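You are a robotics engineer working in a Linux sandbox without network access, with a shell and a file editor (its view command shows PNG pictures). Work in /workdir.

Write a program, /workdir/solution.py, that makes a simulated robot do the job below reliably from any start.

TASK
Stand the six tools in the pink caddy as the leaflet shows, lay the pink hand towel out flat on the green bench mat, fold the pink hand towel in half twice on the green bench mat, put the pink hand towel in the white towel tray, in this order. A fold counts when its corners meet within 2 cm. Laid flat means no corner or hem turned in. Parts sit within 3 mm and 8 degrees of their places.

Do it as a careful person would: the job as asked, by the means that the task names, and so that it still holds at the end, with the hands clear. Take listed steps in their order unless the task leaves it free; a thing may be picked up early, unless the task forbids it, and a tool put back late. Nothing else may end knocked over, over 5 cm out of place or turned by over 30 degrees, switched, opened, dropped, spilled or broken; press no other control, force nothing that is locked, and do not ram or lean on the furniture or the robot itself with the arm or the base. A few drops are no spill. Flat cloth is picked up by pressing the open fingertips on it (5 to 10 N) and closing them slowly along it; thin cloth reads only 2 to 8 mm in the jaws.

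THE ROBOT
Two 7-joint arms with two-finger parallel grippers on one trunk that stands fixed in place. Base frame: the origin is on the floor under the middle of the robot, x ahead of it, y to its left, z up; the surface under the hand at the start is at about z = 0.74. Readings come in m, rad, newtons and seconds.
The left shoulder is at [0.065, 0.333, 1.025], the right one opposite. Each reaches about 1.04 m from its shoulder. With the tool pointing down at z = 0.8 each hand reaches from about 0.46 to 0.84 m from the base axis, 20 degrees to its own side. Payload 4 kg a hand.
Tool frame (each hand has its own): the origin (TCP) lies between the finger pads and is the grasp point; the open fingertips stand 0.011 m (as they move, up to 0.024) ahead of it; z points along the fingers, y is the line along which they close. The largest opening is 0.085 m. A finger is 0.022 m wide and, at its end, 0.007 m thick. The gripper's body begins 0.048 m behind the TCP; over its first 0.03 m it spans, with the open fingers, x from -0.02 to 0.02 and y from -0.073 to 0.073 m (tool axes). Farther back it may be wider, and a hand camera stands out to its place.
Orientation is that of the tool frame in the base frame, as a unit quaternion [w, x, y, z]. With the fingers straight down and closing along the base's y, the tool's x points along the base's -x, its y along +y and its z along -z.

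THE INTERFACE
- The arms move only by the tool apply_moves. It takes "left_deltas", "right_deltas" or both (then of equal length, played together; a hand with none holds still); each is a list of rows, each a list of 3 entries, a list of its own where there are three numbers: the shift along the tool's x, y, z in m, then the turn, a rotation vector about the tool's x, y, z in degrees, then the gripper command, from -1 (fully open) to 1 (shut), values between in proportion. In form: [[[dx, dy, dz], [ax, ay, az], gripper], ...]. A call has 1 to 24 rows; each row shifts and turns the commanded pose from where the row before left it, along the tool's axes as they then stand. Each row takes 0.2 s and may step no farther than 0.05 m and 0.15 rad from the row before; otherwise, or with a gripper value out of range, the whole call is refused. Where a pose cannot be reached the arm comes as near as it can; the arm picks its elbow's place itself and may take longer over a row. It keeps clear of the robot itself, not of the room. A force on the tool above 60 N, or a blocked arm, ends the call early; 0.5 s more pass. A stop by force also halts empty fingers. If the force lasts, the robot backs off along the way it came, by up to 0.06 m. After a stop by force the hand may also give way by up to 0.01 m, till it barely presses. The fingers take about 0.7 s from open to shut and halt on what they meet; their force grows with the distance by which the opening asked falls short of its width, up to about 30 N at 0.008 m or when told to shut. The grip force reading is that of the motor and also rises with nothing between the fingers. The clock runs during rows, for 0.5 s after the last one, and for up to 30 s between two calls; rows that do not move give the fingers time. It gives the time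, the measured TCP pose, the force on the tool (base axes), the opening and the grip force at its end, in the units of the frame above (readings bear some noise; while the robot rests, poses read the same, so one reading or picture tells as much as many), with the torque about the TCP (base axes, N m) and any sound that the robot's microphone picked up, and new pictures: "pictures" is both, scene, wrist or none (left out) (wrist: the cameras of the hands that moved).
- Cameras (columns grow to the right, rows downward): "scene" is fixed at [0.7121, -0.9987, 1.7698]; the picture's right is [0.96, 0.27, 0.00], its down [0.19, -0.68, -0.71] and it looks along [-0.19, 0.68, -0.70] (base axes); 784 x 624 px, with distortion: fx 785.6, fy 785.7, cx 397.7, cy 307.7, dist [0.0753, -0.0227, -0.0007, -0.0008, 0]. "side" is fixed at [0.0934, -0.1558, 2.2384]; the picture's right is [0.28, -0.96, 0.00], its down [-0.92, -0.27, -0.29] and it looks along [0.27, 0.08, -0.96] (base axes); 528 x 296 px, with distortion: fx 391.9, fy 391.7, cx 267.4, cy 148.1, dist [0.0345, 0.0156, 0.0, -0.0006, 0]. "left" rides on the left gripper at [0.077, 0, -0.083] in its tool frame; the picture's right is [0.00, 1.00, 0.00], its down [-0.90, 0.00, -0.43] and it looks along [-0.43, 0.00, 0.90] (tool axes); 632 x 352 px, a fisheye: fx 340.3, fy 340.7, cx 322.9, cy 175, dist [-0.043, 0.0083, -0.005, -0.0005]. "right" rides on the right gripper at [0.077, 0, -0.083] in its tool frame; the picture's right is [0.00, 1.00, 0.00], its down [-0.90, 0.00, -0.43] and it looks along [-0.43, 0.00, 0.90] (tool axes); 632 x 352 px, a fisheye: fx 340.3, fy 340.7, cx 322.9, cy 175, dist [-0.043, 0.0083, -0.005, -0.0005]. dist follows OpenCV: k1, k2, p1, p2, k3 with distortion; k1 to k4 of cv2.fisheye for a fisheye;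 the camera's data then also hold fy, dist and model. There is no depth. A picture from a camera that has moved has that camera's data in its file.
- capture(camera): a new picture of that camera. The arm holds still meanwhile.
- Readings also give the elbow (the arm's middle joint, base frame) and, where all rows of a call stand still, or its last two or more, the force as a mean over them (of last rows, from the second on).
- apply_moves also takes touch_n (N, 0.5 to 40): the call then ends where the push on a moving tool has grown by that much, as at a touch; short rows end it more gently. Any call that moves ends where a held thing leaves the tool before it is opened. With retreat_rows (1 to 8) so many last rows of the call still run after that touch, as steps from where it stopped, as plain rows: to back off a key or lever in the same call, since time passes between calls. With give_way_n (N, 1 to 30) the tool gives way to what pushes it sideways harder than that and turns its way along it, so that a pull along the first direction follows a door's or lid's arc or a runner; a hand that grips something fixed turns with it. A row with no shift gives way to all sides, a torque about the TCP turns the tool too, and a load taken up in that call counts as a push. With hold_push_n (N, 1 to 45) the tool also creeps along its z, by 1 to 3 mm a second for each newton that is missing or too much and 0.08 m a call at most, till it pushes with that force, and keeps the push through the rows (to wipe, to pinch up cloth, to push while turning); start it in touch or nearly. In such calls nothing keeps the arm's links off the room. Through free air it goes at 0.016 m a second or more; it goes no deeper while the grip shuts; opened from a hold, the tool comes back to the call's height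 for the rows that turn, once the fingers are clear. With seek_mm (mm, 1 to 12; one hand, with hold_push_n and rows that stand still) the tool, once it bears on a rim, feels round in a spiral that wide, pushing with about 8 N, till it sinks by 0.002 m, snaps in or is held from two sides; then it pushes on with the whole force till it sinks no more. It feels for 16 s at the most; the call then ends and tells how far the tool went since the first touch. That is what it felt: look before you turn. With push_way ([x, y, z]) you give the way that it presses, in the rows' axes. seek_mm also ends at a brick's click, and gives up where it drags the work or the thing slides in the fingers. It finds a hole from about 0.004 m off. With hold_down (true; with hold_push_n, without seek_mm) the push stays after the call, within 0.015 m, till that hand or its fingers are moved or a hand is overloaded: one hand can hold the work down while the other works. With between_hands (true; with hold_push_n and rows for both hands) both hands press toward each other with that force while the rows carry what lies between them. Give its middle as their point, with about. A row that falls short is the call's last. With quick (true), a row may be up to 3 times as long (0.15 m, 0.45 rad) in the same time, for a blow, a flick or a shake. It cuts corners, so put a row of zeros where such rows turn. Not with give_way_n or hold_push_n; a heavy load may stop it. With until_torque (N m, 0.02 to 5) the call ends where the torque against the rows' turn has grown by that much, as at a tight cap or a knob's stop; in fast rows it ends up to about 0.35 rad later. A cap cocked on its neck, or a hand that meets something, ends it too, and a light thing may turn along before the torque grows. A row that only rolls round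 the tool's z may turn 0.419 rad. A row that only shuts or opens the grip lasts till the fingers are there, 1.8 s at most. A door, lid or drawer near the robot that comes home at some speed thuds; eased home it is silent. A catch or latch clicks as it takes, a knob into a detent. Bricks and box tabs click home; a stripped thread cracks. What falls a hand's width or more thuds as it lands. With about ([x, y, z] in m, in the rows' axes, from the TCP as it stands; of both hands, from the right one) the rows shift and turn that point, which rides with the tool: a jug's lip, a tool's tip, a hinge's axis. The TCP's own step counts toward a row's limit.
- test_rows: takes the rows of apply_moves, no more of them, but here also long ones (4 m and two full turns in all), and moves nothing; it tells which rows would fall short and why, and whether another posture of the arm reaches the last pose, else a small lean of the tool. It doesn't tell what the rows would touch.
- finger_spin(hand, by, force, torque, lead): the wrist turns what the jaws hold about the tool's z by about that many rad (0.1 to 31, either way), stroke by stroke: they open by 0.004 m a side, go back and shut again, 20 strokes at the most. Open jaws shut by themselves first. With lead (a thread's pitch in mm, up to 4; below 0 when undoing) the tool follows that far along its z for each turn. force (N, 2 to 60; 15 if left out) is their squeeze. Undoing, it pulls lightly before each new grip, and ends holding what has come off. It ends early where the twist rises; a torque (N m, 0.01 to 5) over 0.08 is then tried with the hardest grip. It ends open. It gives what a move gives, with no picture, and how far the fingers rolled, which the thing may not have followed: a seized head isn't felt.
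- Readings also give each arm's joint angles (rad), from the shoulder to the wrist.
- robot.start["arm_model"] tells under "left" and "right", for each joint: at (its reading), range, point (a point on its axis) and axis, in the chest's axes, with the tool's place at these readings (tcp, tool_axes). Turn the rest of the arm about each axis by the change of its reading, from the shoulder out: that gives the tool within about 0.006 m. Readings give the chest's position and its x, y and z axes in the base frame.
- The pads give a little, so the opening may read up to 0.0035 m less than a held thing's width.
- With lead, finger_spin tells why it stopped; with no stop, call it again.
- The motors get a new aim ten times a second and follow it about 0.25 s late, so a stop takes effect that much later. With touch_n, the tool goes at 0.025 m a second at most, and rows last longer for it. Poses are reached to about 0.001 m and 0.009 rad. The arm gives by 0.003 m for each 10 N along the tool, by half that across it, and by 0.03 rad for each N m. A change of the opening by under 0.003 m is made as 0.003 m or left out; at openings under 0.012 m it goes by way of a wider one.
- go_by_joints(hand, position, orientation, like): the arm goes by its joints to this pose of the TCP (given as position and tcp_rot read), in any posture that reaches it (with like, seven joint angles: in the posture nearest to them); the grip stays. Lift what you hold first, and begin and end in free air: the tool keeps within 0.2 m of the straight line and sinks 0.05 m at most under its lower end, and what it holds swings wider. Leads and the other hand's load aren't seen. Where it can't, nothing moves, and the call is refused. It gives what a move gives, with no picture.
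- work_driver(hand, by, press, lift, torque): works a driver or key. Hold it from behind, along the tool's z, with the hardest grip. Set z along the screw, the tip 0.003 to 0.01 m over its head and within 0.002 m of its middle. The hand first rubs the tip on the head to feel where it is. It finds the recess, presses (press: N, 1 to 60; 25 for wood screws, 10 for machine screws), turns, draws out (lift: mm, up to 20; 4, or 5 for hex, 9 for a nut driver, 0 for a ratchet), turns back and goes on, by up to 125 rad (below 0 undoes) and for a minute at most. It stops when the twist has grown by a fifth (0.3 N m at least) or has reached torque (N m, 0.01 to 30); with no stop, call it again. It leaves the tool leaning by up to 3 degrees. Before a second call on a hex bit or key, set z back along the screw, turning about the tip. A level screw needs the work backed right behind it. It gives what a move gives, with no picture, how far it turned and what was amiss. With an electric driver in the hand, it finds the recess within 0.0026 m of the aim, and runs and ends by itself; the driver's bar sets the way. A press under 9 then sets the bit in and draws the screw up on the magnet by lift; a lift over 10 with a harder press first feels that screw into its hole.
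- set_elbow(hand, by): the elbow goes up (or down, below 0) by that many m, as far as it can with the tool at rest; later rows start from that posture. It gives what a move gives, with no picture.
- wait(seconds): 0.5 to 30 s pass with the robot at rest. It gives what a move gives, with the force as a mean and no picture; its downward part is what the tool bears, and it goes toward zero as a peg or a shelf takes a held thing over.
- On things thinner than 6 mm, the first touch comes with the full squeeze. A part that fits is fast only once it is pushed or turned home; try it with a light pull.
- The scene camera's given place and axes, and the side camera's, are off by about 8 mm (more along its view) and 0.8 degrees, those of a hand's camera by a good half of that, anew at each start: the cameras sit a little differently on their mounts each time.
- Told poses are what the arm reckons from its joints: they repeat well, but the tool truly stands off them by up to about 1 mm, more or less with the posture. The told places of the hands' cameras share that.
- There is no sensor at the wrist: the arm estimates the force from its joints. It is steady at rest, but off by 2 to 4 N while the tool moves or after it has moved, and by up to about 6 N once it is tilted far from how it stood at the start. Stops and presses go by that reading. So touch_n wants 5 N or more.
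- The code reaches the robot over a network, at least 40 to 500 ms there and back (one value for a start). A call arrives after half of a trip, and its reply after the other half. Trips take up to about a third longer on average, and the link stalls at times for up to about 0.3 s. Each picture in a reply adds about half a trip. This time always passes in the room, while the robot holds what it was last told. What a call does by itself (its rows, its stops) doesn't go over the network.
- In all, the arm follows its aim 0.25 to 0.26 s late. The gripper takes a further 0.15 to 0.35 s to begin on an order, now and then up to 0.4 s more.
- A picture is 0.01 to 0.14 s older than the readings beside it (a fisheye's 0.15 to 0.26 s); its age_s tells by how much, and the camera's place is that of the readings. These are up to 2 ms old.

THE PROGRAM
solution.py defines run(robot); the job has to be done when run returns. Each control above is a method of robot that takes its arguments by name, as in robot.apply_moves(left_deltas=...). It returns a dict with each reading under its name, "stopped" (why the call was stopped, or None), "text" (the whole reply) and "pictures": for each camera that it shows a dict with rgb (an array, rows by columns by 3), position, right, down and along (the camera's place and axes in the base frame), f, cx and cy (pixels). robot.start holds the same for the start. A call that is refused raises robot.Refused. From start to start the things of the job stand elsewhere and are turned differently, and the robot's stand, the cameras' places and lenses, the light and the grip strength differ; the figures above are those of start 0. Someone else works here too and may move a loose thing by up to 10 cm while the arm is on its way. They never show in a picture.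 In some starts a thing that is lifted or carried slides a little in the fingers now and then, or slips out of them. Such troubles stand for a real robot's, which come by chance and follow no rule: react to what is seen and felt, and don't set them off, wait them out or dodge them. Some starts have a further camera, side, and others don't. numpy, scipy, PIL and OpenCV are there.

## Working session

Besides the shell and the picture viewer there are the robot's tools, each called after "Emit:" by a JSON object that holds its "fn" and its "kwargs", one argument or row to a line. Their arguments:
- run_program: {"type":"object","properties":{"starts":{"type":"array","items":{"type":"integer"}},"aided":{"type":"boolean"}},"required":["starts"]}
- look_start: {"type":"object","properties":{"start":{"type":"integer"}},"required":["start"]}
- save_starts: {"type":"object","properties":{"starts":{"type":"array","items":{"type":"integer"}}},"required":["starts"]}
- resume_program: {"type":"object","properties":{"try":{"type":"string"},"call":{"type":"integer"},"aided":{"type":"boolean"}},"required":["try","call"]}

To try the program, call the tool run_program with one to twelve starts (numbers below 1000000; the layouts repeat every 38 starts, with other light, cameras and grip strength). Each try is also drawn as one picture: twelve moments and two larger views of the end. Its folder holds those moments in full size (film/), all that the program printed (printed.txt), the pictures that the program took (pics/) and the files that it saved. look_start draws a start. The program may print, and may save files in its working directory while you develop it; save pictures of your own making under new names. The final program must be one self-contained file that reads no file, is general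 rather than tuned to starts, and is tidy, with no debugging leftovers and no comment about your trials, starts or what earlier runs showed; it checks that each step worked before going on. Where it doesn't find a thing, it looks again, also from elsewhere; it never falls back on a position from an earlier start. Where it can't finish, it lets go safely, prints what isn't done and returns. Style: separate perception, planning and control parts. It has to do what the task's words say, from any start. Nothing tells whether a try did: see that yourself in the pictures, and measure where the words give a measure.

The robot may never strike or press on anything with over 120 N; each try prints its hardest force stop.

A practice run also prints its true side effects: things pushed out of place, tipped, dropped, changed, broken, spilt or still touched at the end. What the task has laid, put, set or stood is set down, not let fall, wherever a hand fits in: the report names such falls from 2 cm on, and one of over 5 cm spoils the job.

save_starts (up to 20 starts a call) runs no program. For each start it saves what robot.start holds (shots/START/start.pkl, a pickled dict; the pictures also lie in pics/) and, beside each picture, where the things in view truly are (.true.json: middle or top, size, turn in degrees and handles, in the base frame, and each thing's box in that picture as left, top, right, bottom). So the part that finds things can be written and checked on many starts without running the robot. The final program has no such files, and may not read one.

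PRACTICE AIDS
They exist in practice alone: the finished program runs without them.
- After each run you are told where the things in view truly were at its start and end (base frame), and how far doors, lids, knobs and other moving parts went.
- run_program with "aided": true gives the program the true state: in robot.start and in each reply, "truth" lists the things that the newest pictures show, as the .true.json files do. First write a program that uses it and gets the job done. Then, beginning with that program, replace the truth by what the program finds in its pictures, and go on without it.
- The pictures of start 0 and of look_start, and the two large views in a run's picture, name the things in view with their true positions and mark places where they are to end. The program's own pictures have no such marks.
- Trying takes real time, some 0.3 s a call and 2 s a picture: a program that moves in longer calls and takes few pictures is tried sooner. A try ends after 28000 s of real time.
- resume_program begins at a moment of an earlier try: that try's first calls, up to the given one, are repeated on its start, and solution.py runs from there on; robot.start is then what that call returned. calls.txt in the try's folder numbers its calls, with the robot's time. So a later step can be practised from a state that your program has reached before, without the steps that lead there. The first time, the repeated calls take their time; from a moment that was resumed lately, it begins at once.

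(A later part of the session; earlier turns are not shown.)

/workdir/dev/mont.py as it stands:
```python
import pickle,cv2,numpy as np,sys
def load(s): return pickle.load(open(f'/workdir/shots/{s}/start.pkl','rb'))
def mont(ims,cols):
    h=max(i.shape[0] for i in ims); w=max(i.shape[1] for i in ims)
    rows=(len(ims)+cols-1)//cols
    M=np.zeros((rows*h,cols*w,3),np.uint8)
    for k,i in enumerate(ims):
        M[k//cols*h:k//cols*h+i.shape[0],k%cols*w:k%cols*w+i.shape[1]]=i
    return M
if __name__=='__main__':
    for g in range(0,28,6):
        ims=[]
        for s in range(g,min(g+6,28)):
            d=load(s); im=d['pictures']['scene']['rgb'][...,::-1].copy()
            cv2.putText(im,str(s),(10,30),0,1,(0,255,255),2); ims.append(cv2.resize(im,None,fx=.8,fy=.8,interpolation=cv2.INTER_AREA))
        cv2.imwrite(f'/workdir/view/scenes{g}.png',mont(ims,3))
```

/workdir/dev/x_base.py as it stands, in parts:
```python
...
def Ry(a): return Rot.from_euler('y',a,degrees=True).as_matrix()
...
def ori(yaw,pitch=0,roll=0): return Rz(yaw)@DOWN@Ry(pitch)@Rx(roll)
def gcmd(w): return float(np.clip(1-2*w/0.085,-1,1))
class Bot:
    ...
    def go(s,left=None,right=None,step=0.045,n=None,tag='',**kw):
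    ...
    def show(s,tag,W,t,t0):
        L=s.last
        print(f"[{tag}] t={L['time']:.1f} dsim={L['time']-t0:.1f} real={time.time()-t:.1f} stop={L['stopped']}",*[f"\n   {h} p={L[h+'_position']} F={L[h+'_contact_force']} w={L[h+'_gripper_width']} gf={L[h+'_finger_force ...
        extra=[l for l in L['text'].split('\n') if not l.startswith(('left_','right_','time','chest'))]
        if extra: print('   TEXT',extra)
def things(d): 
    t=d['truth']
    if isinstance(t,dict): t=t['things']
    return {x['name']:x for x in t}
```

```bash
cd /workdir; ls -R runs/003_start1; cat runs/003_start1/calls.txt; cut -c1-420 runs/003_start1/printed.txt | grep -v "'name'"
```

```text
runs/003_start1:
calls.txt
film
film.png
pics
printed.txt
solution.py

runs/003_start1/film:
00_0s.png
01_0s.png
02_5s.png
03_5s.png
04_11s.png
05_11s.png
06_14s.png
07_14s.png
08_19s.png
09_19s.png
10_20s.png
11_20s.png

runs/003_start1/pics:
000_left.json
000_left.png
000_right.json
000_right.png
000_scene.json
000_scene.png
000_side.json
000_side.png
001_left.json
001_left.png
002_left.json
002_left.png
003_left.json
003_left.png
005_left.json
005_left.png
006_left.json
006_left.png
007_left.json
007_left.png
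011_left.json
011_left.png
011_scene.json
011_scene.png
012_left.json
012_left.png
012_scene.json
012_scene.png
1 1.8 s apply_moves
2 3.7 s apply_moves
3 5.2 s apply_moves
4 7.8 s apply_moves
5 9.6 s apply_moves
6 10.2 s capture
7 10.8 s test_rows
8 11.2 s test_rows
9 14.3 s apply_moves
10 19.1 s apply_moves
['Refused', 'start']
[a] t=1.8 dsim=1.8 real=4.2 stop=None 
   left p=[0.6835, 0.2115, 0.9502] F=[0.0, 0.7, -0.7] w=0.0852 gf=0.1 q=[0.014, 0.927, -0.51, 0.791, 0.401, 1.501, 2.772] el=[0.3941, 0.331, 1.2801]
   TEXT ["left joints allow a turn about the tool's z of: [0.349, -6.283]"]
time: 1.8
left_position: [0.6835, 0.2115, 0.9502]
left_tcp_rot: [-0.002, 0.0, 1.0, 0.0]
left_contact_force: [0.0, 0.7, -0.7]
left_moment: [-0.01, -0.09, -0.02]
left_gripper_width: 0.0852
left_finger_force: 0.1
left_joint angles: [0.014, 0.927, -0.51, 0.791, 0.401, 1.501, 2.772]
left_elbow: [0.3941, 0.331, 1.2801]
right_position: [0.5165, -0.1682, 1.0098]
right_tcp_rot: [0.001, 0.0, 1.0, 0.0]
right_contact_force: [-0.1, -0.1, -0.2]
right_moment: [-0.03, -0.09, 0.01]
right_gripper_width: 0.0852
right_finger_force: 0.0
right_joint angles: [-0.084, 0.543, -0.712, 1.381, 0.356, 1.346, 2.506]
right_elbow: [0.2731, -0.3549, 1.3871]
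left joints allow a turn about the tool's z of: [0.349, -6.283]
chest position: [-0.0, 0.0001, 1.0248]
chest axes: [[1.0, 0.0, 0.0001], [0.0, 1.0, 0.0001], [-0.0001, -0.0001, 1.0]]
dict_keys(['stopped', 'text', 'time', 'left_position', 'left_tcp_rot', 'left_contact_force', 'left_moment', 'left_gripper_width', 'left_finger_force', 'left_joint angles', 'left_elbow', 'right_position', 'right_tcp_rot', 'right_contact_force', 'right_moment', 'right_gripper_width', 'right_finger_force', 'right_joint angles', 'right_elbow', "left joints allow a turn about the tool's z of", 'chest position', 'chest axe
[b] t=3.7 dsim=1.9 real=4.5 stop=None 
   left p=[0.7046, 0.2123, 0.9001] F=[0.7, -0.1, 0.2] w=0.0852 gf=0.0 q=[0.047, 0.998, -0.407, 0.773, 0.342, 1.419, 2.321] el=[0.4119, 0.319, 1.255]
   TEXT ["left joints allow a turn about the tool's z of: [0.873, -5.76]"]
[c] t=5.2 dsim=1.5 real=4.6 stop=None 
   left p=[0.7147, 0.2121, 0.8304] F=[1.0, -0.3, -0.5] w=0.0852 gf=0.0 q=[0.044, 1.084, -0.394, 0.815, 0.36, 1.292, 2.316] el=[0.431, 0.319, 1.224]
   TEXT ["left joints allow a turn about the tool's z of: [0.873, -5.934]"]
[d] t=7.8 dsim=2.6 real=6.4 stop=None 
   left p=[0.5366, 0.2101, 0.9187] F=[0.3, 1.2, -2.0] w=0.0852 gf=0.1 q=[-0.11, 0.623, -0.585, 1.529, 0.375, 1.103, 2.581] el=[0.3012, 0.3632, 1.3679]
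   TEXT ["left joints allow a turn about the tool's z of: [1.047, -6.283]"]
[e] t=9.6 dsim=1.8 real=3.9 stop=None 
   left p=[0.5089, 0.2101, 0.9297] F=[0.3, 1.7, -1.8] w=0.0852 gf=0.0 q=[-0.038, 0.321, -0.497, 2.053, 0.723, 0.499, 2.142] el=[0.19, 0.341, 1.4251]
   TEXT ["left joints allow a turn about the tool's z of: [1.396, -6.283]"]
2.3474843502044678 taken dict_keys(['stopped', 'text', 'taken', 'truth', 'pictures'])
[f] t=14.3 dsim=4.7 real=7.5 stop=stopped in row 7 (left hand): the arm was blocked (upper arm on something outside); the commanded pose is now the measured one 
   left p=[0.5084, 0.2054, 0.9504] F=[-0.6, -0.8, -1.0] w=0.0852 gf=0.0 q=[-0.482, 0.515, -1.073, 1.859, 0.689, 0.841, 3.018] el=[0.2349, 0.4322, 1.3941]
   TEXT ["left joints allow a turn about the tool's z of: [0.524, -6.283]", 'the left upper arm leant on something, up to 69 N', 'hardest press of base, trunk or arm so far: 68 N', 'stops so far: 1', 'stopped in row 7 (left hand): the arm was blocked (upper arm on something outside); the commanded pose is now the measured one']
[g] t=19.1 dsim=4.8 real=9.5 stop=None 
   left p=[0.5077, 0.2093, 0.9506] F=[-0.4, 0.1, -0.6] w=0.0852 gf=0.0 q=[-0.052, 0.503, -0.475, 1.578, 0.246, 1.124, 1.087] el=[0.2599, 0.3459, 1.395]
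   TEXT ["left joints allow a turn about the tool's z of: [2.793, -5.411]", 'hardest press of base, trunk or arm so far: 68 N', 'stops so far: 1']
```

View /workdir/runs/003_start1/film.png

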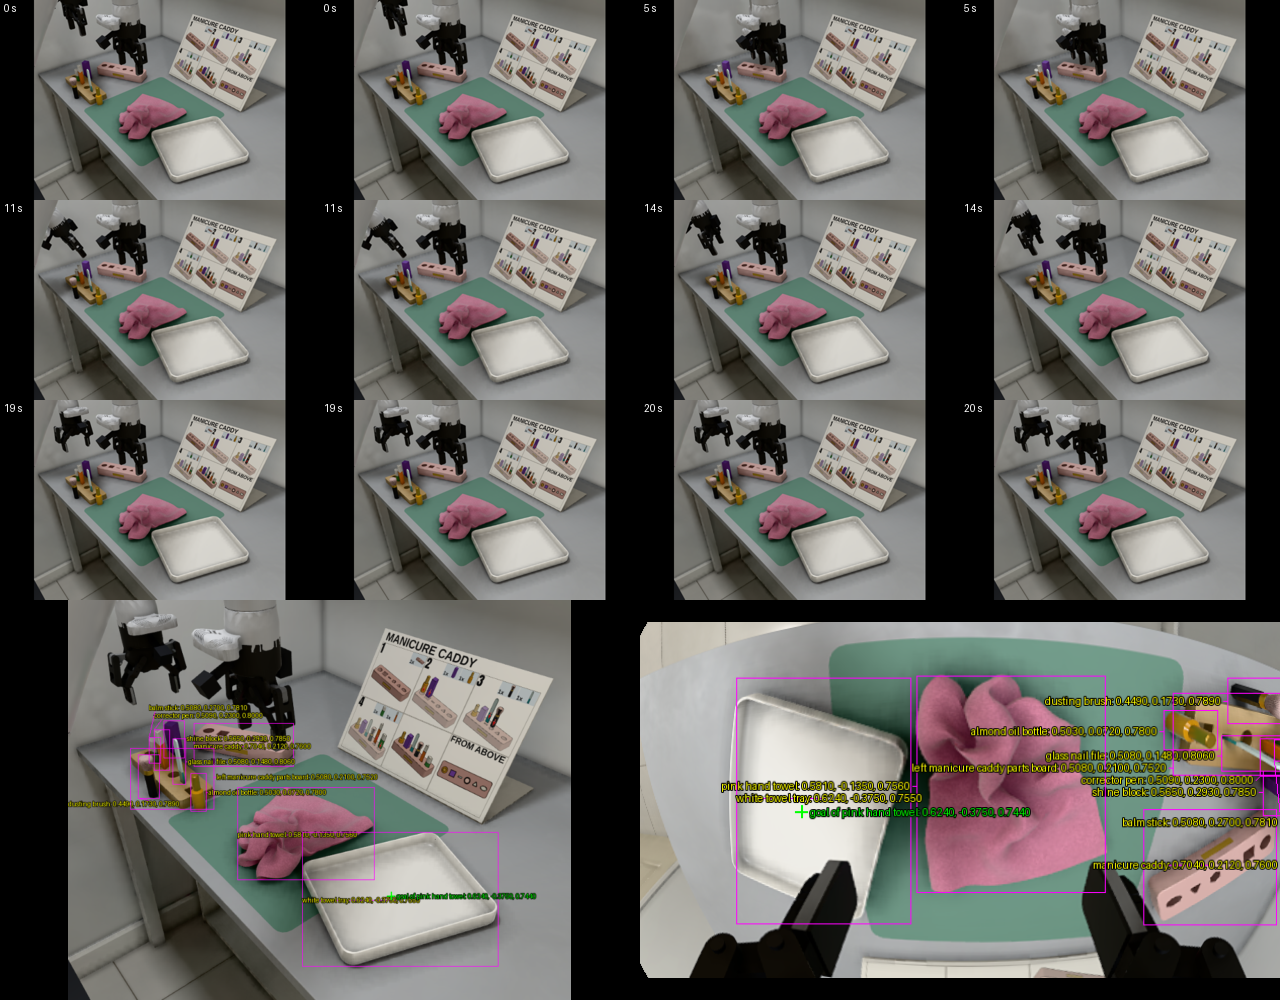

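```bash
cd /workdir; cat > dev/show.py <<'E'
import sys,cv2,numpy as np,glob
sys.path.insert(0,'/workdir/dev')
from mont import mont
# usage: show.py run scale cols names...
run=glob.glob(f'/workdir/runs/{sys.argv[1]}*')[0]; sc=float(sys.argv[2]); cols=int(sys.argv[3]); ims=[]
for n in sys.argv[4:]:
    for f in sorted(glob.glob(f'{run}/pics/{n}.png')+glob.glob(f'{run}/{n}.png')):
        im=cv2.imread(f); im=cv2.resize(im,None,fx=sc,fy=sc,interpolation=cv2.INTER_CUBIC if sc>1 else cv2.INTER_AREA)
        cv2.putText(im,f.split('/')[-1][:-4],(5,18),0,.6,(0,255,255),1); ims.append(im)
M=mont(ims,cols); cv2.imwrite('/workdir/view/v.png',M); print(M.shape,len(ims))
E
python3 dev/show.py 003 1.5 2 '00[1-7]_left'; cat runs/003_start1/pics/002_left.json
```

```text
(1584, 1896, 3) 6
{"position": [0.6372, 0.1754, 0.9839], "right": [-0.4696, 0.8829, -0.0021], "down": [0.7971, 0.4249, 0.4288], "along": [0.3795, 0.1997, -0.9034], "f": 340.3, "cx": 322.9, "cy": 175.0, "fy": 340.7, "dist": [-0.043, 0.0083, -0.005, -0.0005], "model": "fisheye", "age_s": 0.233}
```

View /workdir/view/v.png

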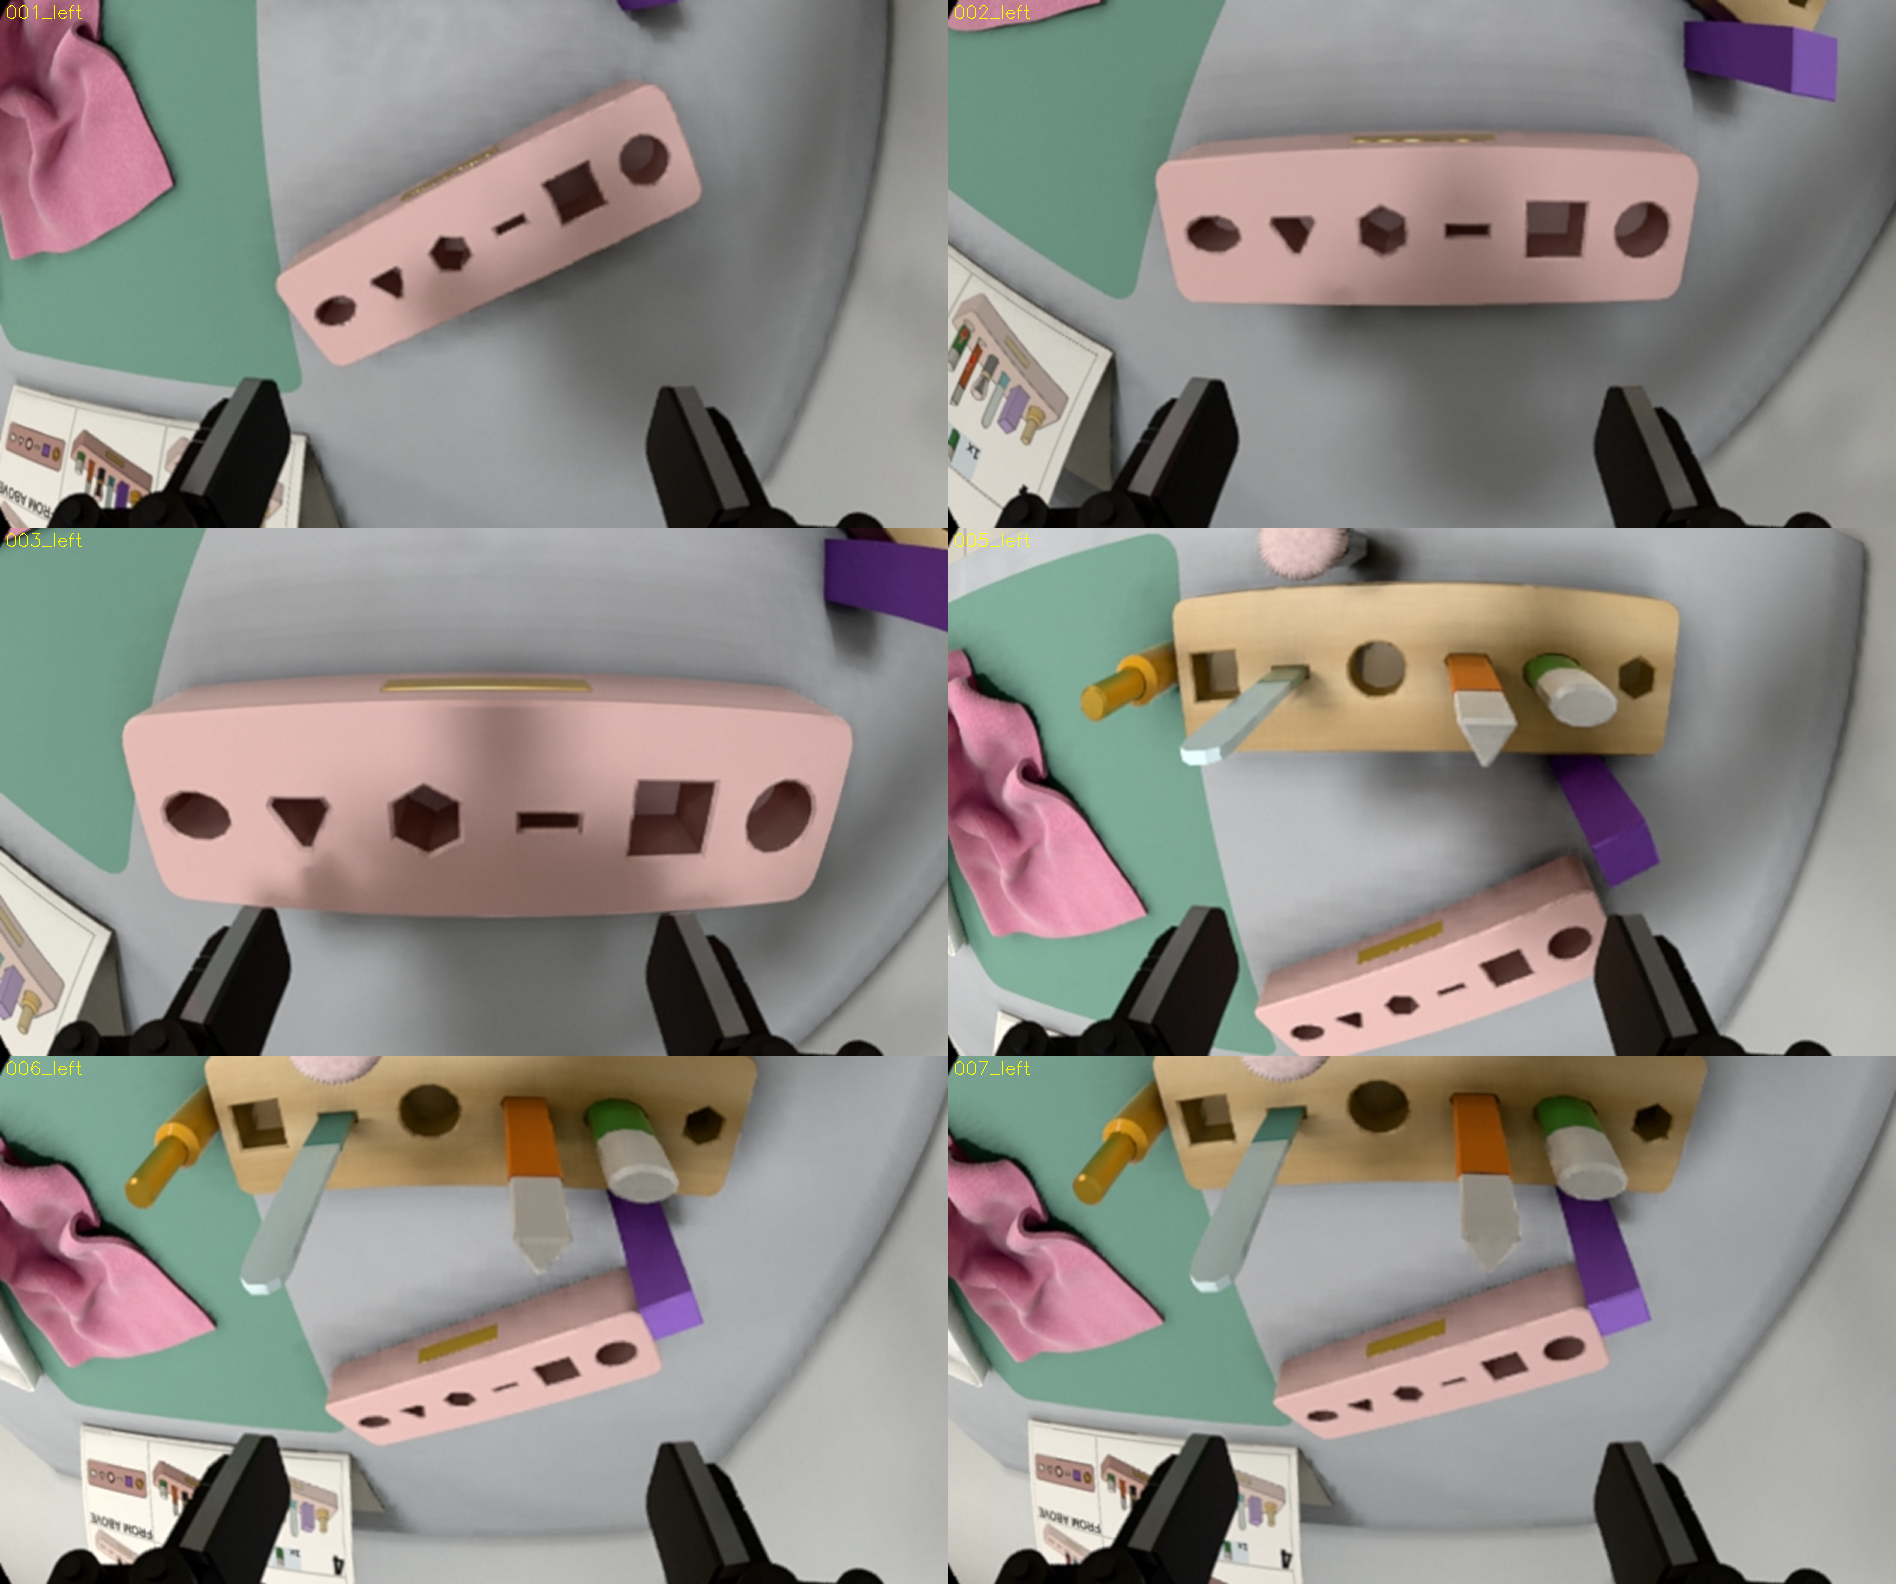

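```bash
cd /workdir; cat > dev/x_kin.py <<'E'
class Kin:
    def __init__(s,start,h):
        m=start['arm_model'][h]; c=np.array(start['chest position'])
        s.at=np.array(m['at']); s.rng=np.array(m['range']); s.pt=np.array(m['point'])+c
        s.ax=np.array(m['axis']); s.ax/=np.linalg.norm(s.ax,axis=1)[:,None]
        s.tcp=np.array(m['tcp'])+c; s.R=np.array(m['tool_axes']).T
        s.K=[np.array([[0,-a[2],a[1]],[a[2],0,-a[0]],[-a[1],a[0],0]]) for a in s.ax]
    def fk(s,q):
        R=np.eye(3); t=np.zeros(3); P=np.zeros((7,3)); A=np.zeros((7,3))
        for i in range(7):
            P[i]=R@s.pt[i]+t; A[i]=R@s.ax[i]; d=q[i]-s.at[i]
            R=R@(np.eye(3)+math.sin(d)*s.K[i]+(1-math.cos(d))*s.K[i]@s.K[i]); t=P[i]-R@s.pt[i]
        return R@s.tcp+t,R@s.R,P,A
    def swivel(s,P):
        u=P[5]-P[1]; u/=np.linalg.norm(u); up=np.array([0,0,1.])-u[2]*u; up/=np.linalg.norm(up); l=np.cross(up,u); e=P[3]-P[1]
        return math.atan2(e@l,e@up)
    def ik(s,p,R,q0,sw=None,it=40):
        q=np.array(q0,float)
        for k in range(it):
            p1,R1,P,A=s.fk(q); e=np.r_[p-p1,0.3*Rot.from_matrix(R@R1.T).as_rotvec()]
            J=np.vstack([np.cross(A,p1-P).T,0.3*A.T])
            if sw is not None:
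                s0=s.swivel(P); g=np.zeros(7)
                for i in range(4):
                    dq=q.copy(); dq[i]+=1e-4; g[i]=(s.swivel(s.fk(dq)[2])-s0)/1e-4
                J=np.vstack([J,0.1*g]); e=np.r_[e,0.1*(sw-s0)]
            if np.linalg.norm(e)<2e-4: break
            d=J.T@np.linalg.solve(J@J.T+1e-4*np.eye(len(e)),e); q+=d*min(1,0.4/np.abs(d).max())
        return q,np.linalg.norm(e)
E
python3 - <<'E'
exec(open('dev/x_base.py').read()); exec(open('dev/x_kin.py').read())
import pickle
np.set_printoptions(precision=3,suppress=True,linewidth=200)
d=pickle.load(open('shots/1/start.pkl','rb')); K=Kin(d,'left')
Q=[d['left_joint angles'],[0.014, 0.927, -0.51, 0.791, 0.401, 1.501, 2.772],[0.047, 0.998, -0.407, 0.773, 0.342, 1.419, 2.321],[0.044, 1.084, -0.394, 0.815, 0.36, 1.292, 2.316],[-0.11, 0.623, -0.585, 1.529, 0.375, 1.103, 2.581],[-0.038, 0.321, -0.497, 2.053, 0.723, 0.499, 2.142],[-0.482, 0.515, -1.073, 1.859, 0.689, 0.841, 3.018],[-0.052, 0.503, -0.475, 1.578, 0.246, 1.124, 1.087]]
prev=None
for q in Q:
    p,R,P,A=K.fk(q); print(p,P[3],np.degrees(K.swivel(P)).round(1),end=' ')
    if prev is not None:
        qq=np.array(prev); p0,R0,_,_=K.fk(qq); rv=Rot.from_matrix(R0.T@R).as_rotvec()
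        for t in np.linspace(0,1,20): qq,_=K.ik(p0+(p-p0)*t,R0@Rot.from_rotvec(rv*t).as_matrix(),qq)
        print('minnorm',np.degrees(K.swivel(K.fk(qq)[2])).round(1),end='')
    prev=q; print()
for s in range(28):
    d=pickle.load(open(f'shots/{s}/start.pkl','rb'))
    print(s,*[(np.array(d[h+'_joint angles']),np.degrees(Kin(d,h).swivel(Kin(d,h).fk(d[h+'_joint angles'])[2])).round()) for h in('left','right')])
E
```

```text
[0.512 0.181 1.028] [0.252 0.347 1.399] 18.7 
[0.684 0.213 0.949] [0.395 0.332 1.28 ] 25.8 minnorm 25.5
[0.704 0.212 0.9  ] [0.412 0.319 1.255] 21.6 minnorm 21.6
[0.715 0.213 0.831] [0.431 0.32  1.224] 21.5 minnorm 21.5
[0.537 0.21  0.919] [0.301 0.363 1.369] 20.9 minnorm 21.0
[0.509 0.211 0.93 ] [0.19  0.341 1.425] 10.2 minnorm 8.8
[0.508 0.205 0.95 ] [0.235 0.432 1.394] 29.9 minnorm 23.2
[0.507 0.21  0.95 ] [0.26  0.347 1.395] 14.8 minnorm 14.0
0 (array([ 1.014,  0.377,  1.381,  1.663, -0.375,  1.415, -2.728]), np.float64(-30.0)) (array([-0.089,  0.337, -0.749,  1.482,  0.23 ,  1.412,  2.475]), np.float64(-17.0))
1 (array([-0.054,  0.483, -0.6  ,  1.374,  0.272,  1.367,  2.595]), np.float64(19.0)) (array([-0.084,  0.543, -0.712,  1.381,  0.356,  1.346,  2.508]), np.float64(-24.0))
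2 (array([ 0.028,  0.14 , -0.337,  1.541,  0.047,  1.47 ,  2.775]), np.float64(4.0)) (array([ 0.037,  0.606, -0.684,  1.278,  0.374,  1.382,  2.443]), np.float64(-25.0))
3 (array([-0.353,  0.408, -0.822,  1.44 ,  0.298,  1.421,  2.669]), np.float64(22.0)) (array([-0.325,  0.524, -0.983,  1.375,  0.428,  1.468,  2.503]), np.float64(-31.0))
4 (array([ 0.51 ,  0.511,  1.222,  1.459, -0.478,  1.501, -2.442]), np.float64(-36.0)) (array([ 0.719,  0.353, -0.093,  1.478,  0.031,  1.311,  2.327]), np.float64(-3.0))
5 (array([-0.031,  0.223, -0.52 ,  1.517,  0.112,  1.431,  2.648]), np.float64(9.0)) (array([-0.154,  0.307, -0.789,  1.449,  0.218,  1.473,  2.51 ]), np.float64(-17.0))
6 (array([ 0.087,  0.3  , -0.513,  1.41 ,  0.147,  1.468,  2.543]), np.float64(11.0)) (array([-0.283,  0.562, -0.951,  1.435,  0.457,  1.379,  2.461]), np.float64(-31.0))
7 (array([ 2.063, -0.789,  1.189,  1.655,  0.738,  1.777,  2.313]), np.float64(70.0)) (array([ 0.773,  0.384, -0.061,  1.429,  0.023,  1.33 ,  2.306]), np.float64(-2.0))
8 (array([-0.318,  0.208, -0.464,  1.489,  0.093,  1.464,  2.995]), np.float64(8.0)) (array([ 0.169,  0.351, -0.487,  1.391,  0.164,  1.436,  2.487]), np.float64(-12.0))
9 (array([ 2.053, -0.757,  1.237,  1.674,  0.717,  1.719,  2.344]), np.float64(66.0)) (array([ 0.38 ,  0.407, -0.293,  1.349,  0.117,  1.401,  2.47 ]), np.float64(-9.0))
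10 (array([ 0.468,  0.375,  0.899,  1.485, -0.293,  1.422, -2.7  ]), np.float64(-21.0)) (array([ 0.625,  0.293, -0.155,  1.491,  0.045,  1.361,  2.358]), np.float64(-4.0))
11 (array([-0.302,  0.407, -0.782,  1.395,  0.284,  1.457,  2.669]), np.float64(21.0)) (array([-0.138,  0.569, -0.789,  1.417,  0.405,  1.323,  2.471]), np.float64(-27.0))
12 (array([-0.103,  0.525,  0.586,  1.321, -0.288,  1.379, -2.459]), np.float64(-18.0)) (array([ 0.911,  0.464,  0.019,  1.187, -0.01 ,  1.491,  2.248]), np.float64(-0.0))
13 (array([-0.543,  0.4  , -0.991,  1.492,  0.335,  1.429,  2.683]), np.float64(25.0)) (array([ 0.021,  0.372, -0.667,  1.473,  0.23 ,  1.379,  2.443]), np.float64(-17.0))
14 (array([ 0.489,  0.447,  0.902,  1.597, -0.363,  1.274, -2.667]), np.float64(-24.0)) (array([ 0.415,  0.407, -0.25 ,  1.335,  0.098,  1.412,  2.48 ]), np.float64(-7.0))
15 (array([-0.154,  0.382, -0.513,  1.543,  0.194,  1.267,  2.754]), np.float64(13.0)) (array([-0.23 ,  0.504, -0.859,  1.342,  0.375,  1.461,  2.536]), np.float64(-27.0))
16 (array([ 0.204,  0.363,  0.571,  1.408, -0.195,  1.426, -2.777]), np.float64(-14.0)) (array([ 0.068,  0.578, -0.606,  1.272,  0.323,  1.386,  2.485]), np.float64(-22.0))
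17 (array([-0.281,  0.403, -0.66 ,  1.592,  0.255,  1.236,  2.717]), np.float64(17.0)) (array([ 0.288,  0.396, -0.417,  1.309,  0.157,  1.471,  2.45 ]), np.float64(-12.0))
18 (array([-0.162,  0.272, -0.721,  1.557,  0.183,  1.381,  2.566]), np.float64(14.0)) (array([ 0.234,  0.361, -0.443,  1.295,  0.154,  1.518,  2.482]), np.float64(-12.0))
19 (array([-0.216,  0.351, -0.585,  1.436,  0.19 ,  1.41 ,  2.772]), np.float64(14.0)) (array([ 0.14 ,  0.387, -0.562,  1.419,  0.208,  1.393,  2.436]), np.float64(-15.0))
20 (array([-0.182,  0.536, -0.841,  1.351,  0.396,  1.424,  2.496]), np.float64(27.0)) (array([-0.033,  0.55 , -0.674,  1.339,  0.339,  1.37 ,  2.506]), np.float64(-23.0))
21 (array([ 0.262,  0.311,  0.557,  1.382, -0.161,  1.494, -2.855]), np.float64(-12.0)) (array([ 0.667,  0.314, -0.112,  1.532,  0.035,  1.295,  2.358]), np.float64(-3.0))
22 (array([-0.155,  0.307, -0.431,  1.503,  0.129,  1.36 ,  2.857]), np.float64(10.0)) (array([-0.094,  0.553, -0.735,  1.381,  0.37 ,  1.347,  2.494]), np.float64(-25.0))
23 (array([-0.143,  0.087,  0.447,  1.651, -0.042,  1.41 , -2.55 ]), np.float64(-3.0)) (array([ 0.89 ,  0.483, -0.002,  1.374,  0.002,  1.285,  2.25 ]), np.float64(-1.0))
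24 (array([-0.365,  0.45 , -0.812,  1.602,  0.342,  1.236,  2.635]), np.float64(22.0)) (array([-0.175,  0.543, -0.826,  1.377,  0.396,  1.391,  2.494]), np.float64(-27.0))
25 (array([ 0.286,  0.456,  0.613,  1.499, -0.269,  1.272, -2.784]), np.float64(-17.0)) (array([ 0.291,  0.379, -0.393,  1.288,  0.143,  1.503,  2.473]), np.float64(-11.0))
26 (array([-0.183,  0.351, -0.469,  1.621,  0.166,  1.21 ,  2.82 ]), np.float64(11.0)) (array([-0.307,  0.553, -0.953,  1.457,  0.452,  1.365,  2.475]), np.float64(-31.0))
27 (array([-1.   ,  0.585, -1.614,  1.602,  0.585,  1.567,  2.519]), np.float64(48.0)) (array([ 0.822,  0.401,  0.005,  1.482, -0.002,  1.26 ,  2.325]), np.float64(-0.0))
```

```bash
cd /workdir; cat > dev/x2.py <<'E'
def tw(b):
    t=things(b.last).get('pink hand towel')
    if t: print('   TOWEL',t['own_corners'],t['top_z'],t['lies_open'],{k:v for k,v in t.items() if k not in('own_corners','top_z','lies_open','name','box')})
def run(robot):
    b=Bot(robot); T=things(robot.start); C=np.array(T['pink hand towel']['own_corners'])
    pl=C[3]+[-0.02,-0.02,0]; pr=C[2]+[-0.028,0.02,0]
    Rl=ori(20,-10); Rr=ori(-20,-10)
    Rl=Ry(-10)@ori(45); Rr=Ry(-10)@ori(-45)
    g=gcmd(0.04)
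    b.go(left=[([pl[0],pl[1],0.95],Rl,g),([pl[0],pl[1],0.775],Rl,g),(None,None,None)],right=[([pr[0],pr[1],0.95],Rr,g),([pr[0],pr[1],0.775],Rr,g),(None,None,None)],pictures='both',tag='above')
    b.go(left=[([pl[0],pl[1],0.75],Rl,g)],touch_n=5,tag='touchL')
    b.go(left=[(None,None,1.0)],n=[10],hold_push_n=7,tag='closeL',pictures='wrist')
    b.go(right=[([pr[0],pr[1],0.75],Rr,g)],touch_n=5,tag='touchR')
    b.go(right=[(None,None,1.0)],n=[10],hold_push_n=7,tag='closeR',pictures='both'); tw(b)
    b.go(left=[([pl[0],pl[1],0.82],Rl,None)],right=[([pr[0],pr[1],0.82],Rr,None)],step=0.02,tag='lift',pictures='both'); tw(b)
    b.go(left=[([0.66,0.0,1.10],Ry(-10)@ori(90),None)],right=[([0.66,-0.24,1.10],Ry(-10)@ori(-90),None)],step=0.025,tag='lift',pictures='both'); tw(b)
    b.last=robot.wait(seconds=1); robot.capture(camera='side'); tw(b)
E
cat dev/x_base.py dev/x2.py > solution.py
```

```text
(no output)
```

Emit:
{"fn": "run_program", "kwargs": {
  "starts": [1],
  "aided": true
}}

```text
start 1: the program ran to its end; ended at 36 s after 9 calls; force stops 0; side effects: hand towel is still touched; picture: runs/004_start1/film.png
truly, at the start (base frame, m): manicure caddy middle [0.704, 0.212, 0.76], turned -62.0 degrees; almond oil bottle middle [0.503, 0.072, 0.78], turned 151.0 degrees; shine block middle [0.565, 0.293, 0.785], turned -59.0 degrees; glass nail file middle [0.508, 0.148, 0.806], turned -90.0 degrees; dusting brush middle [0.449, 0.173, 0.789], turned 29.0 degrees; corrector pen middle [0.509, 0.23, 0.8], turned -90.0 degrees; balm stick middle [0.508, 0.27, 0.781], turned -90.0 degrees; pink hand towel middle [0.581, -0.135, 0.756], its own corners [[0.567, -0.107, 0.743], [0.521, -0.209, 0.743], [0.729, -0.183, 0.743], [0.679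, 0.009, 0.745]], 47% lying open; green bench mat top [0.638, -0.12, 0.74], turned -90.0 degrees; towel tray top [0.624, -0.375, 0.744], turned -110.0 degrees; left manicure caddy parts board middle [0.508, 0.21, 0.752], turned -90.0 degrees; white towel tray middle [0.624, -0.375, 0.755], turned -110.0 degrees
truly, at the end (base frame, m): manicure caddy middle [0.704, 0.212, 0.76], turned -62.0 degrees; almond oil bottle middle [0.503, 0.072, 0.78], turned 151.0 degrees; shine block middle [0.565, 0.293, 0.785], turned -59.0 degrees; glass nail file middle [0.508, 0.148, 0.806], turned -90.0 degrees; dusting brush middle [0.449, 0.173, 0.789], turned 29.0 degrees; corrector pen middle [0.509, 0.23, 0.8], turned -90.0 degrees; balm stick middle [0.508, 0.27, 0.781], turned -90.0 degrees; pink hand towel middle [0.666, -0.227, 0.898], its own corners [[0.625, -0.136, 0.743], [0.703, -0.249, 0.743], [0.678, -0.324, 1.046], [0.668, -0.311, 0.92]], 15% lying open; green bench mat top [0.638, -0.12, 0.74], turned -90.0 degrees; towel tray top [0.624, -0.375, 0.744], turned -110.0 degrees; white towel tray middle [0.624, -0.375, 0.755], turned -110.0 degrees; left manicure caddy parts board middle [0.508, 0.21, 0.752], turned -90.0 degrees; manicure caddy leaflet middle [0.99, -0.135, 0.873], turned -88.0 degrees
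nded pose now lies on the row's line, as far along as the tool got"]
[closeR] t=26.7 dsim=11.3 real=48.7 stop=None 
   right p=[0.7015, -0.1632, 0.7701] F=[-1.6, -1.0, 6.5] w=0.0032 gf=43.7 q=[0.11, 1.033, -0.36, 1.168, 0.482, 0.855, 1.784] el=[0.4192, -0.2958, 1.2421]
   TEXT ["right joints allow a turn about the tool's z of: [5.76, -1.571]"]
   TOWEL [[0.567, -0.107, 0.743], [0.522, -0.208, 0.743], [0.739, -0.175, 0.743], [0.681, 0.005, 0.743]] 0.803 0.45 {'centre': [0.583, -0.136, 0.755], 'corners': [[0.519, -0.057, 0.746], [0.47, -0.202, 0.757], [0.74, -0.209, 0.747], [0.681, 0.005, 0.743]]}
[lift] t=28.6 dsim=1.9 real=12.8 stop=None 
   left p=[0.6588, -0.0106, 0.8187] F=[-1.2, 0.2, -0.7] w=0.0 gf=0.1 q=[0.442, 1.03, -0.293, 0.967, 0.398, 1.049, 1.602] el=[0.3881, 0.1817, 1.2429] 
   right p=[0.7004, -0.1633, 0.8164] F=[-1.5, 0.3, 0.7] w=0.0032 gf=43.3 q=[0.098, 0.969, -0.387, 1.15, 0.459, 0.935, 1.806] el=[0.4041, -0.302, 1.2652]
   TEXT ["left joints allow a turn about the tool's z of: [1.571, -5.236]", "right joints allow a turn about the tool's z of: [5.76, -1.396]"]
   TOWEL [[0.567, -0.107, 0.743], [0.522, -0.208, 0.743], [0.744, -0.161, 0.752], [0.7, 0.002, 0.743]] 0.804 0.46 {'centre': [0.586, -0.136, 0.759], 'corners': [[0.468, -0.137, 0.744], [0.486, -0.214, 0.752], [0.745, -0.186, 0.775], [0.7, 0.002, 0.743]]}
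[lift] t=32.8 dsim=4.2 real=22.8 stop=None 
   left p=[0.6592, -0.0005, 1.0891] F=[0.0, 0.2, 0.3] w=0.0 gf=0.1 q=[0.541, 1.033, -0.152, 0.033, 0.246, 1.916, 1.094] el=[0.372, 0.1489, 1.241] 
   right p=[0.6608, -0.24, 1.1007] F=[-1.3, 0.0, 0.2] w=0.0028 gf=43.9 q=[0.04, 0.635, -0.298, 0.829, 0.223, 1.531, 1.316] el=[0.3079, -0.326, 1.3649]
   TEXT ['left hand out of reach, approached as far as the arm can: row 12 (row 12: joint 4 at its end (1 is at the shoulder); short by 0.012 m and 0.035 rad)', "left joints allow a turn about the tool's z of: [1.92, -4.014]", "right joints allow a turn about the tool's z of: [4.712, -1.92]"]
   TOWEL [[0.625, -0.136, 0.743], [0.71, -0.255, 0.743], [0.65, -0.328, 1.055], [0.659, -0.314, 0.922]] 1.085 0.16 {'centre': [0.667, -0.228, 0.898], 'corners': [[0.65, -0.328, 1.055], [0.65, -0.328, 1.055], [0.716, -0.167, 0.826], [0.625, -0.136, 0.743]]}
   TOWEL [[0.625, -0.136, 0.743], [0.703, -0.249, 0.743], [0.678, -0.324, 1.047], [0.672, -0.312, 0.92]] 1.085 0.16 {'centre': [0.667, -0.227, 0.898], 'corners': [[0.637, -0.295, 0.994], [0.678, -0.324, 1.047], [0.725, -0.176, 0.84], [0.625, -0.136, 0.743]]}
```

```bash
cd /workdir; head -24 runs/004_start1/printed.txt | cut -c1-330; ls runs/004_start1/pics | grep png | tr '\n' ' '; python3 dev/show.py 004 0.8 3 '00[1-9]_left' '00[1-9]_right' '00[6-9]_scene'
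```

```text
[above] t=3.0 dsim=3.0 real=8.6 stop=None 
   left p=[0.6583, -0.0117, 0.7742] F=[1.8, -1.0, -0.1] w=0.04 gf=0.1 q=[0.449, 1.084, -0.272, 0.998, 0.41, 0.963, 1.576] el=[0.3971, 0.174, 1.2231] 
   right p=[0.7007, -0.1629, 0.7741] F=[-0.8, -2.0, 2.4] w=0.0396 gf=0.0 q=[0.108, 1.026, -0.363, 1.169, 0.476, 0.864, 1.787] el=[0.4171, -0.2968, 1.245]
   TEXT ["left joints allow a turn about the tool's z of: [1.745, -5.236]", "right joints allow a turn about the tool's z of: [5.76, -1.571]"]
[touchL] t=5.2 dsim=2.2 real=6.8 stop=stopped in row 1 (left hand): the force on the tool changed by as much as was asked; the commanded pose now lies on the row's line, as far along as the tool got 
   left p=[0.6594, -0.0116, 0.7686] F=[0.4, 0.2, 1.9] w=0.04 gf=0.1 q=[0.449, 1.094, -0.272, 0.997, 0.414, 0.956, 1.576] el=[0.399, 0.173, 1.2199]
   TEXT ["left joints allow a turn about the tool's z of: [1.745, -5.236]", "stopped in row 1 (left hand): the force on the tool changed by as much as was asked; the commanded pose now lies on the row's line, as far along as the tool got"]
[closeL] t=13.6 dsim=8.4 real=37.3 stop=None 
   left p=[0.6608, -0.0122, 0.7675] F=[-0.2, 2.1, 6.3] w=0.0 gf=2.0 q=[0.445, 1.093, -0.274, 1.005, 0.414, 0.941, 1.578] el=[0.399, 0.175, 1.2201]
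   TEXT ["left joints allow a turn about the tool's z of: [1.745, -5.236]"]
[touchR] t=15.4 dsim=1.8 real=7.9 stop=stopped in row 1 (right hand): the force on the tool changed by as much as was asked; the commanded pose now lies on the row's line, as far along as the tool got 
   right p=[0.7014, -0.1628, 0.7713] F=[-0.5, -0.7, 4.1] w=0.0396 gf=0.0 q=[0.11, 1.031, -0.361, 1.164, 0.478, 0.862, 1.787] el=[0.4188, -0.2961, 1.243]
   TEXT ["right joints allow a turn about the tool's z of: [5.76, -1.571]", "stopped in row 1 (right hand): the force on the tool changed by as much as was asked; the commanded pose now lies on the row's line, as far along as the tool got"]
[closeR] t=26.7 dsim=11.3 real=48.7 stop=None 
   right p=[0.7015, -0.1632, 0.7701] F=[-1.6, -1.0, 6.5] w=0.0032 gf=43.7 q=[0.11, 1.033, -0.36, 1.168, 0.482, 0.855, 1.784] el=[0.4192, -0.2958, 1.2421]
   TEXT ["right joints allow a turn about the tool's z of: [5.76, -1.571]"]
   TOWEL [[0.567, -0.107, 0.743], [0.522, -0.208, 0.743], [0.739, -0.175, 0.743], [0.681, 0.005, 0.743]] 0.803 0.45 {'centre': [0.583, -0.136, 0.755], 'corners': [[0.519, -0.057, 0.746], [0.47, -0.202, 0.757], [0.74, -0.209, 0.747], [0.681, 0.005, 0.743]]}
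[lift] t=28.6 dsim=1.9 real=12.8 stop=None 
   left p=[0.6588, -0.0106, 0.8187] F=[-1.2, 0.2, -0.7] w=0.0 gf=0.1 q=[0.442, 1.03, -0.293, 0.967, 0.398, 1.049, 1.602] el=[0.3881, 0.1817, 1.2429] 
   right p=[0.7004, -0.1633, 0.8164] F=[-1.5, 0.3, 0.7] w=0.0032 gf=43.3 q=[0.098, 0.969, -0.387, 1.15, 0.459, 0.935, 1.806] el=[0.4041, -0.302, 1.2652]
   TEXT ["left joints allow a turn about the tool's z of: [1.571, -5.236]", "right joints allow a turn about the tool's z of: [5.76, -1.396]"]
   TOWEL [[0.567, -0.107, 0.743], [0.522, -0.208, 0.743], [0.744, -0.161, 0.752], [0.7, 0.002, 0.743]] 0.804 0.46 {'centre': [0.586, -0.136, 0.759], 'corners': [[0.468, -0.137, 0.744], [0.486, -0.214, 0.752], [0.745, -0.186, 0.775], [0.7, 0.002, 0.743]]}
[lift] t=32.8 dsim=4.2 real=22.8 stop=None 
   left p=[0.6592, -0.0005, 1.0891] F=[0.0, 0.2, 0.3] w=0.0 gf=0.1 q=[0.541, 1.033, -0.152, 0.033, 0.246, 1.916, 1.094] el=[0.372, 0.1489, 1.241] 
000_left.png 000_right.png 000_scene.png 000_side.png 001_left.png 001_right.png 001_scene.png 003_left.png 006_right.png 006_scene.png 007_left.png 007_right.png 007_scene.png 008_left.png 008_right.png 008_scene.png 010_side.png (1996, 1881, 3) 11
```

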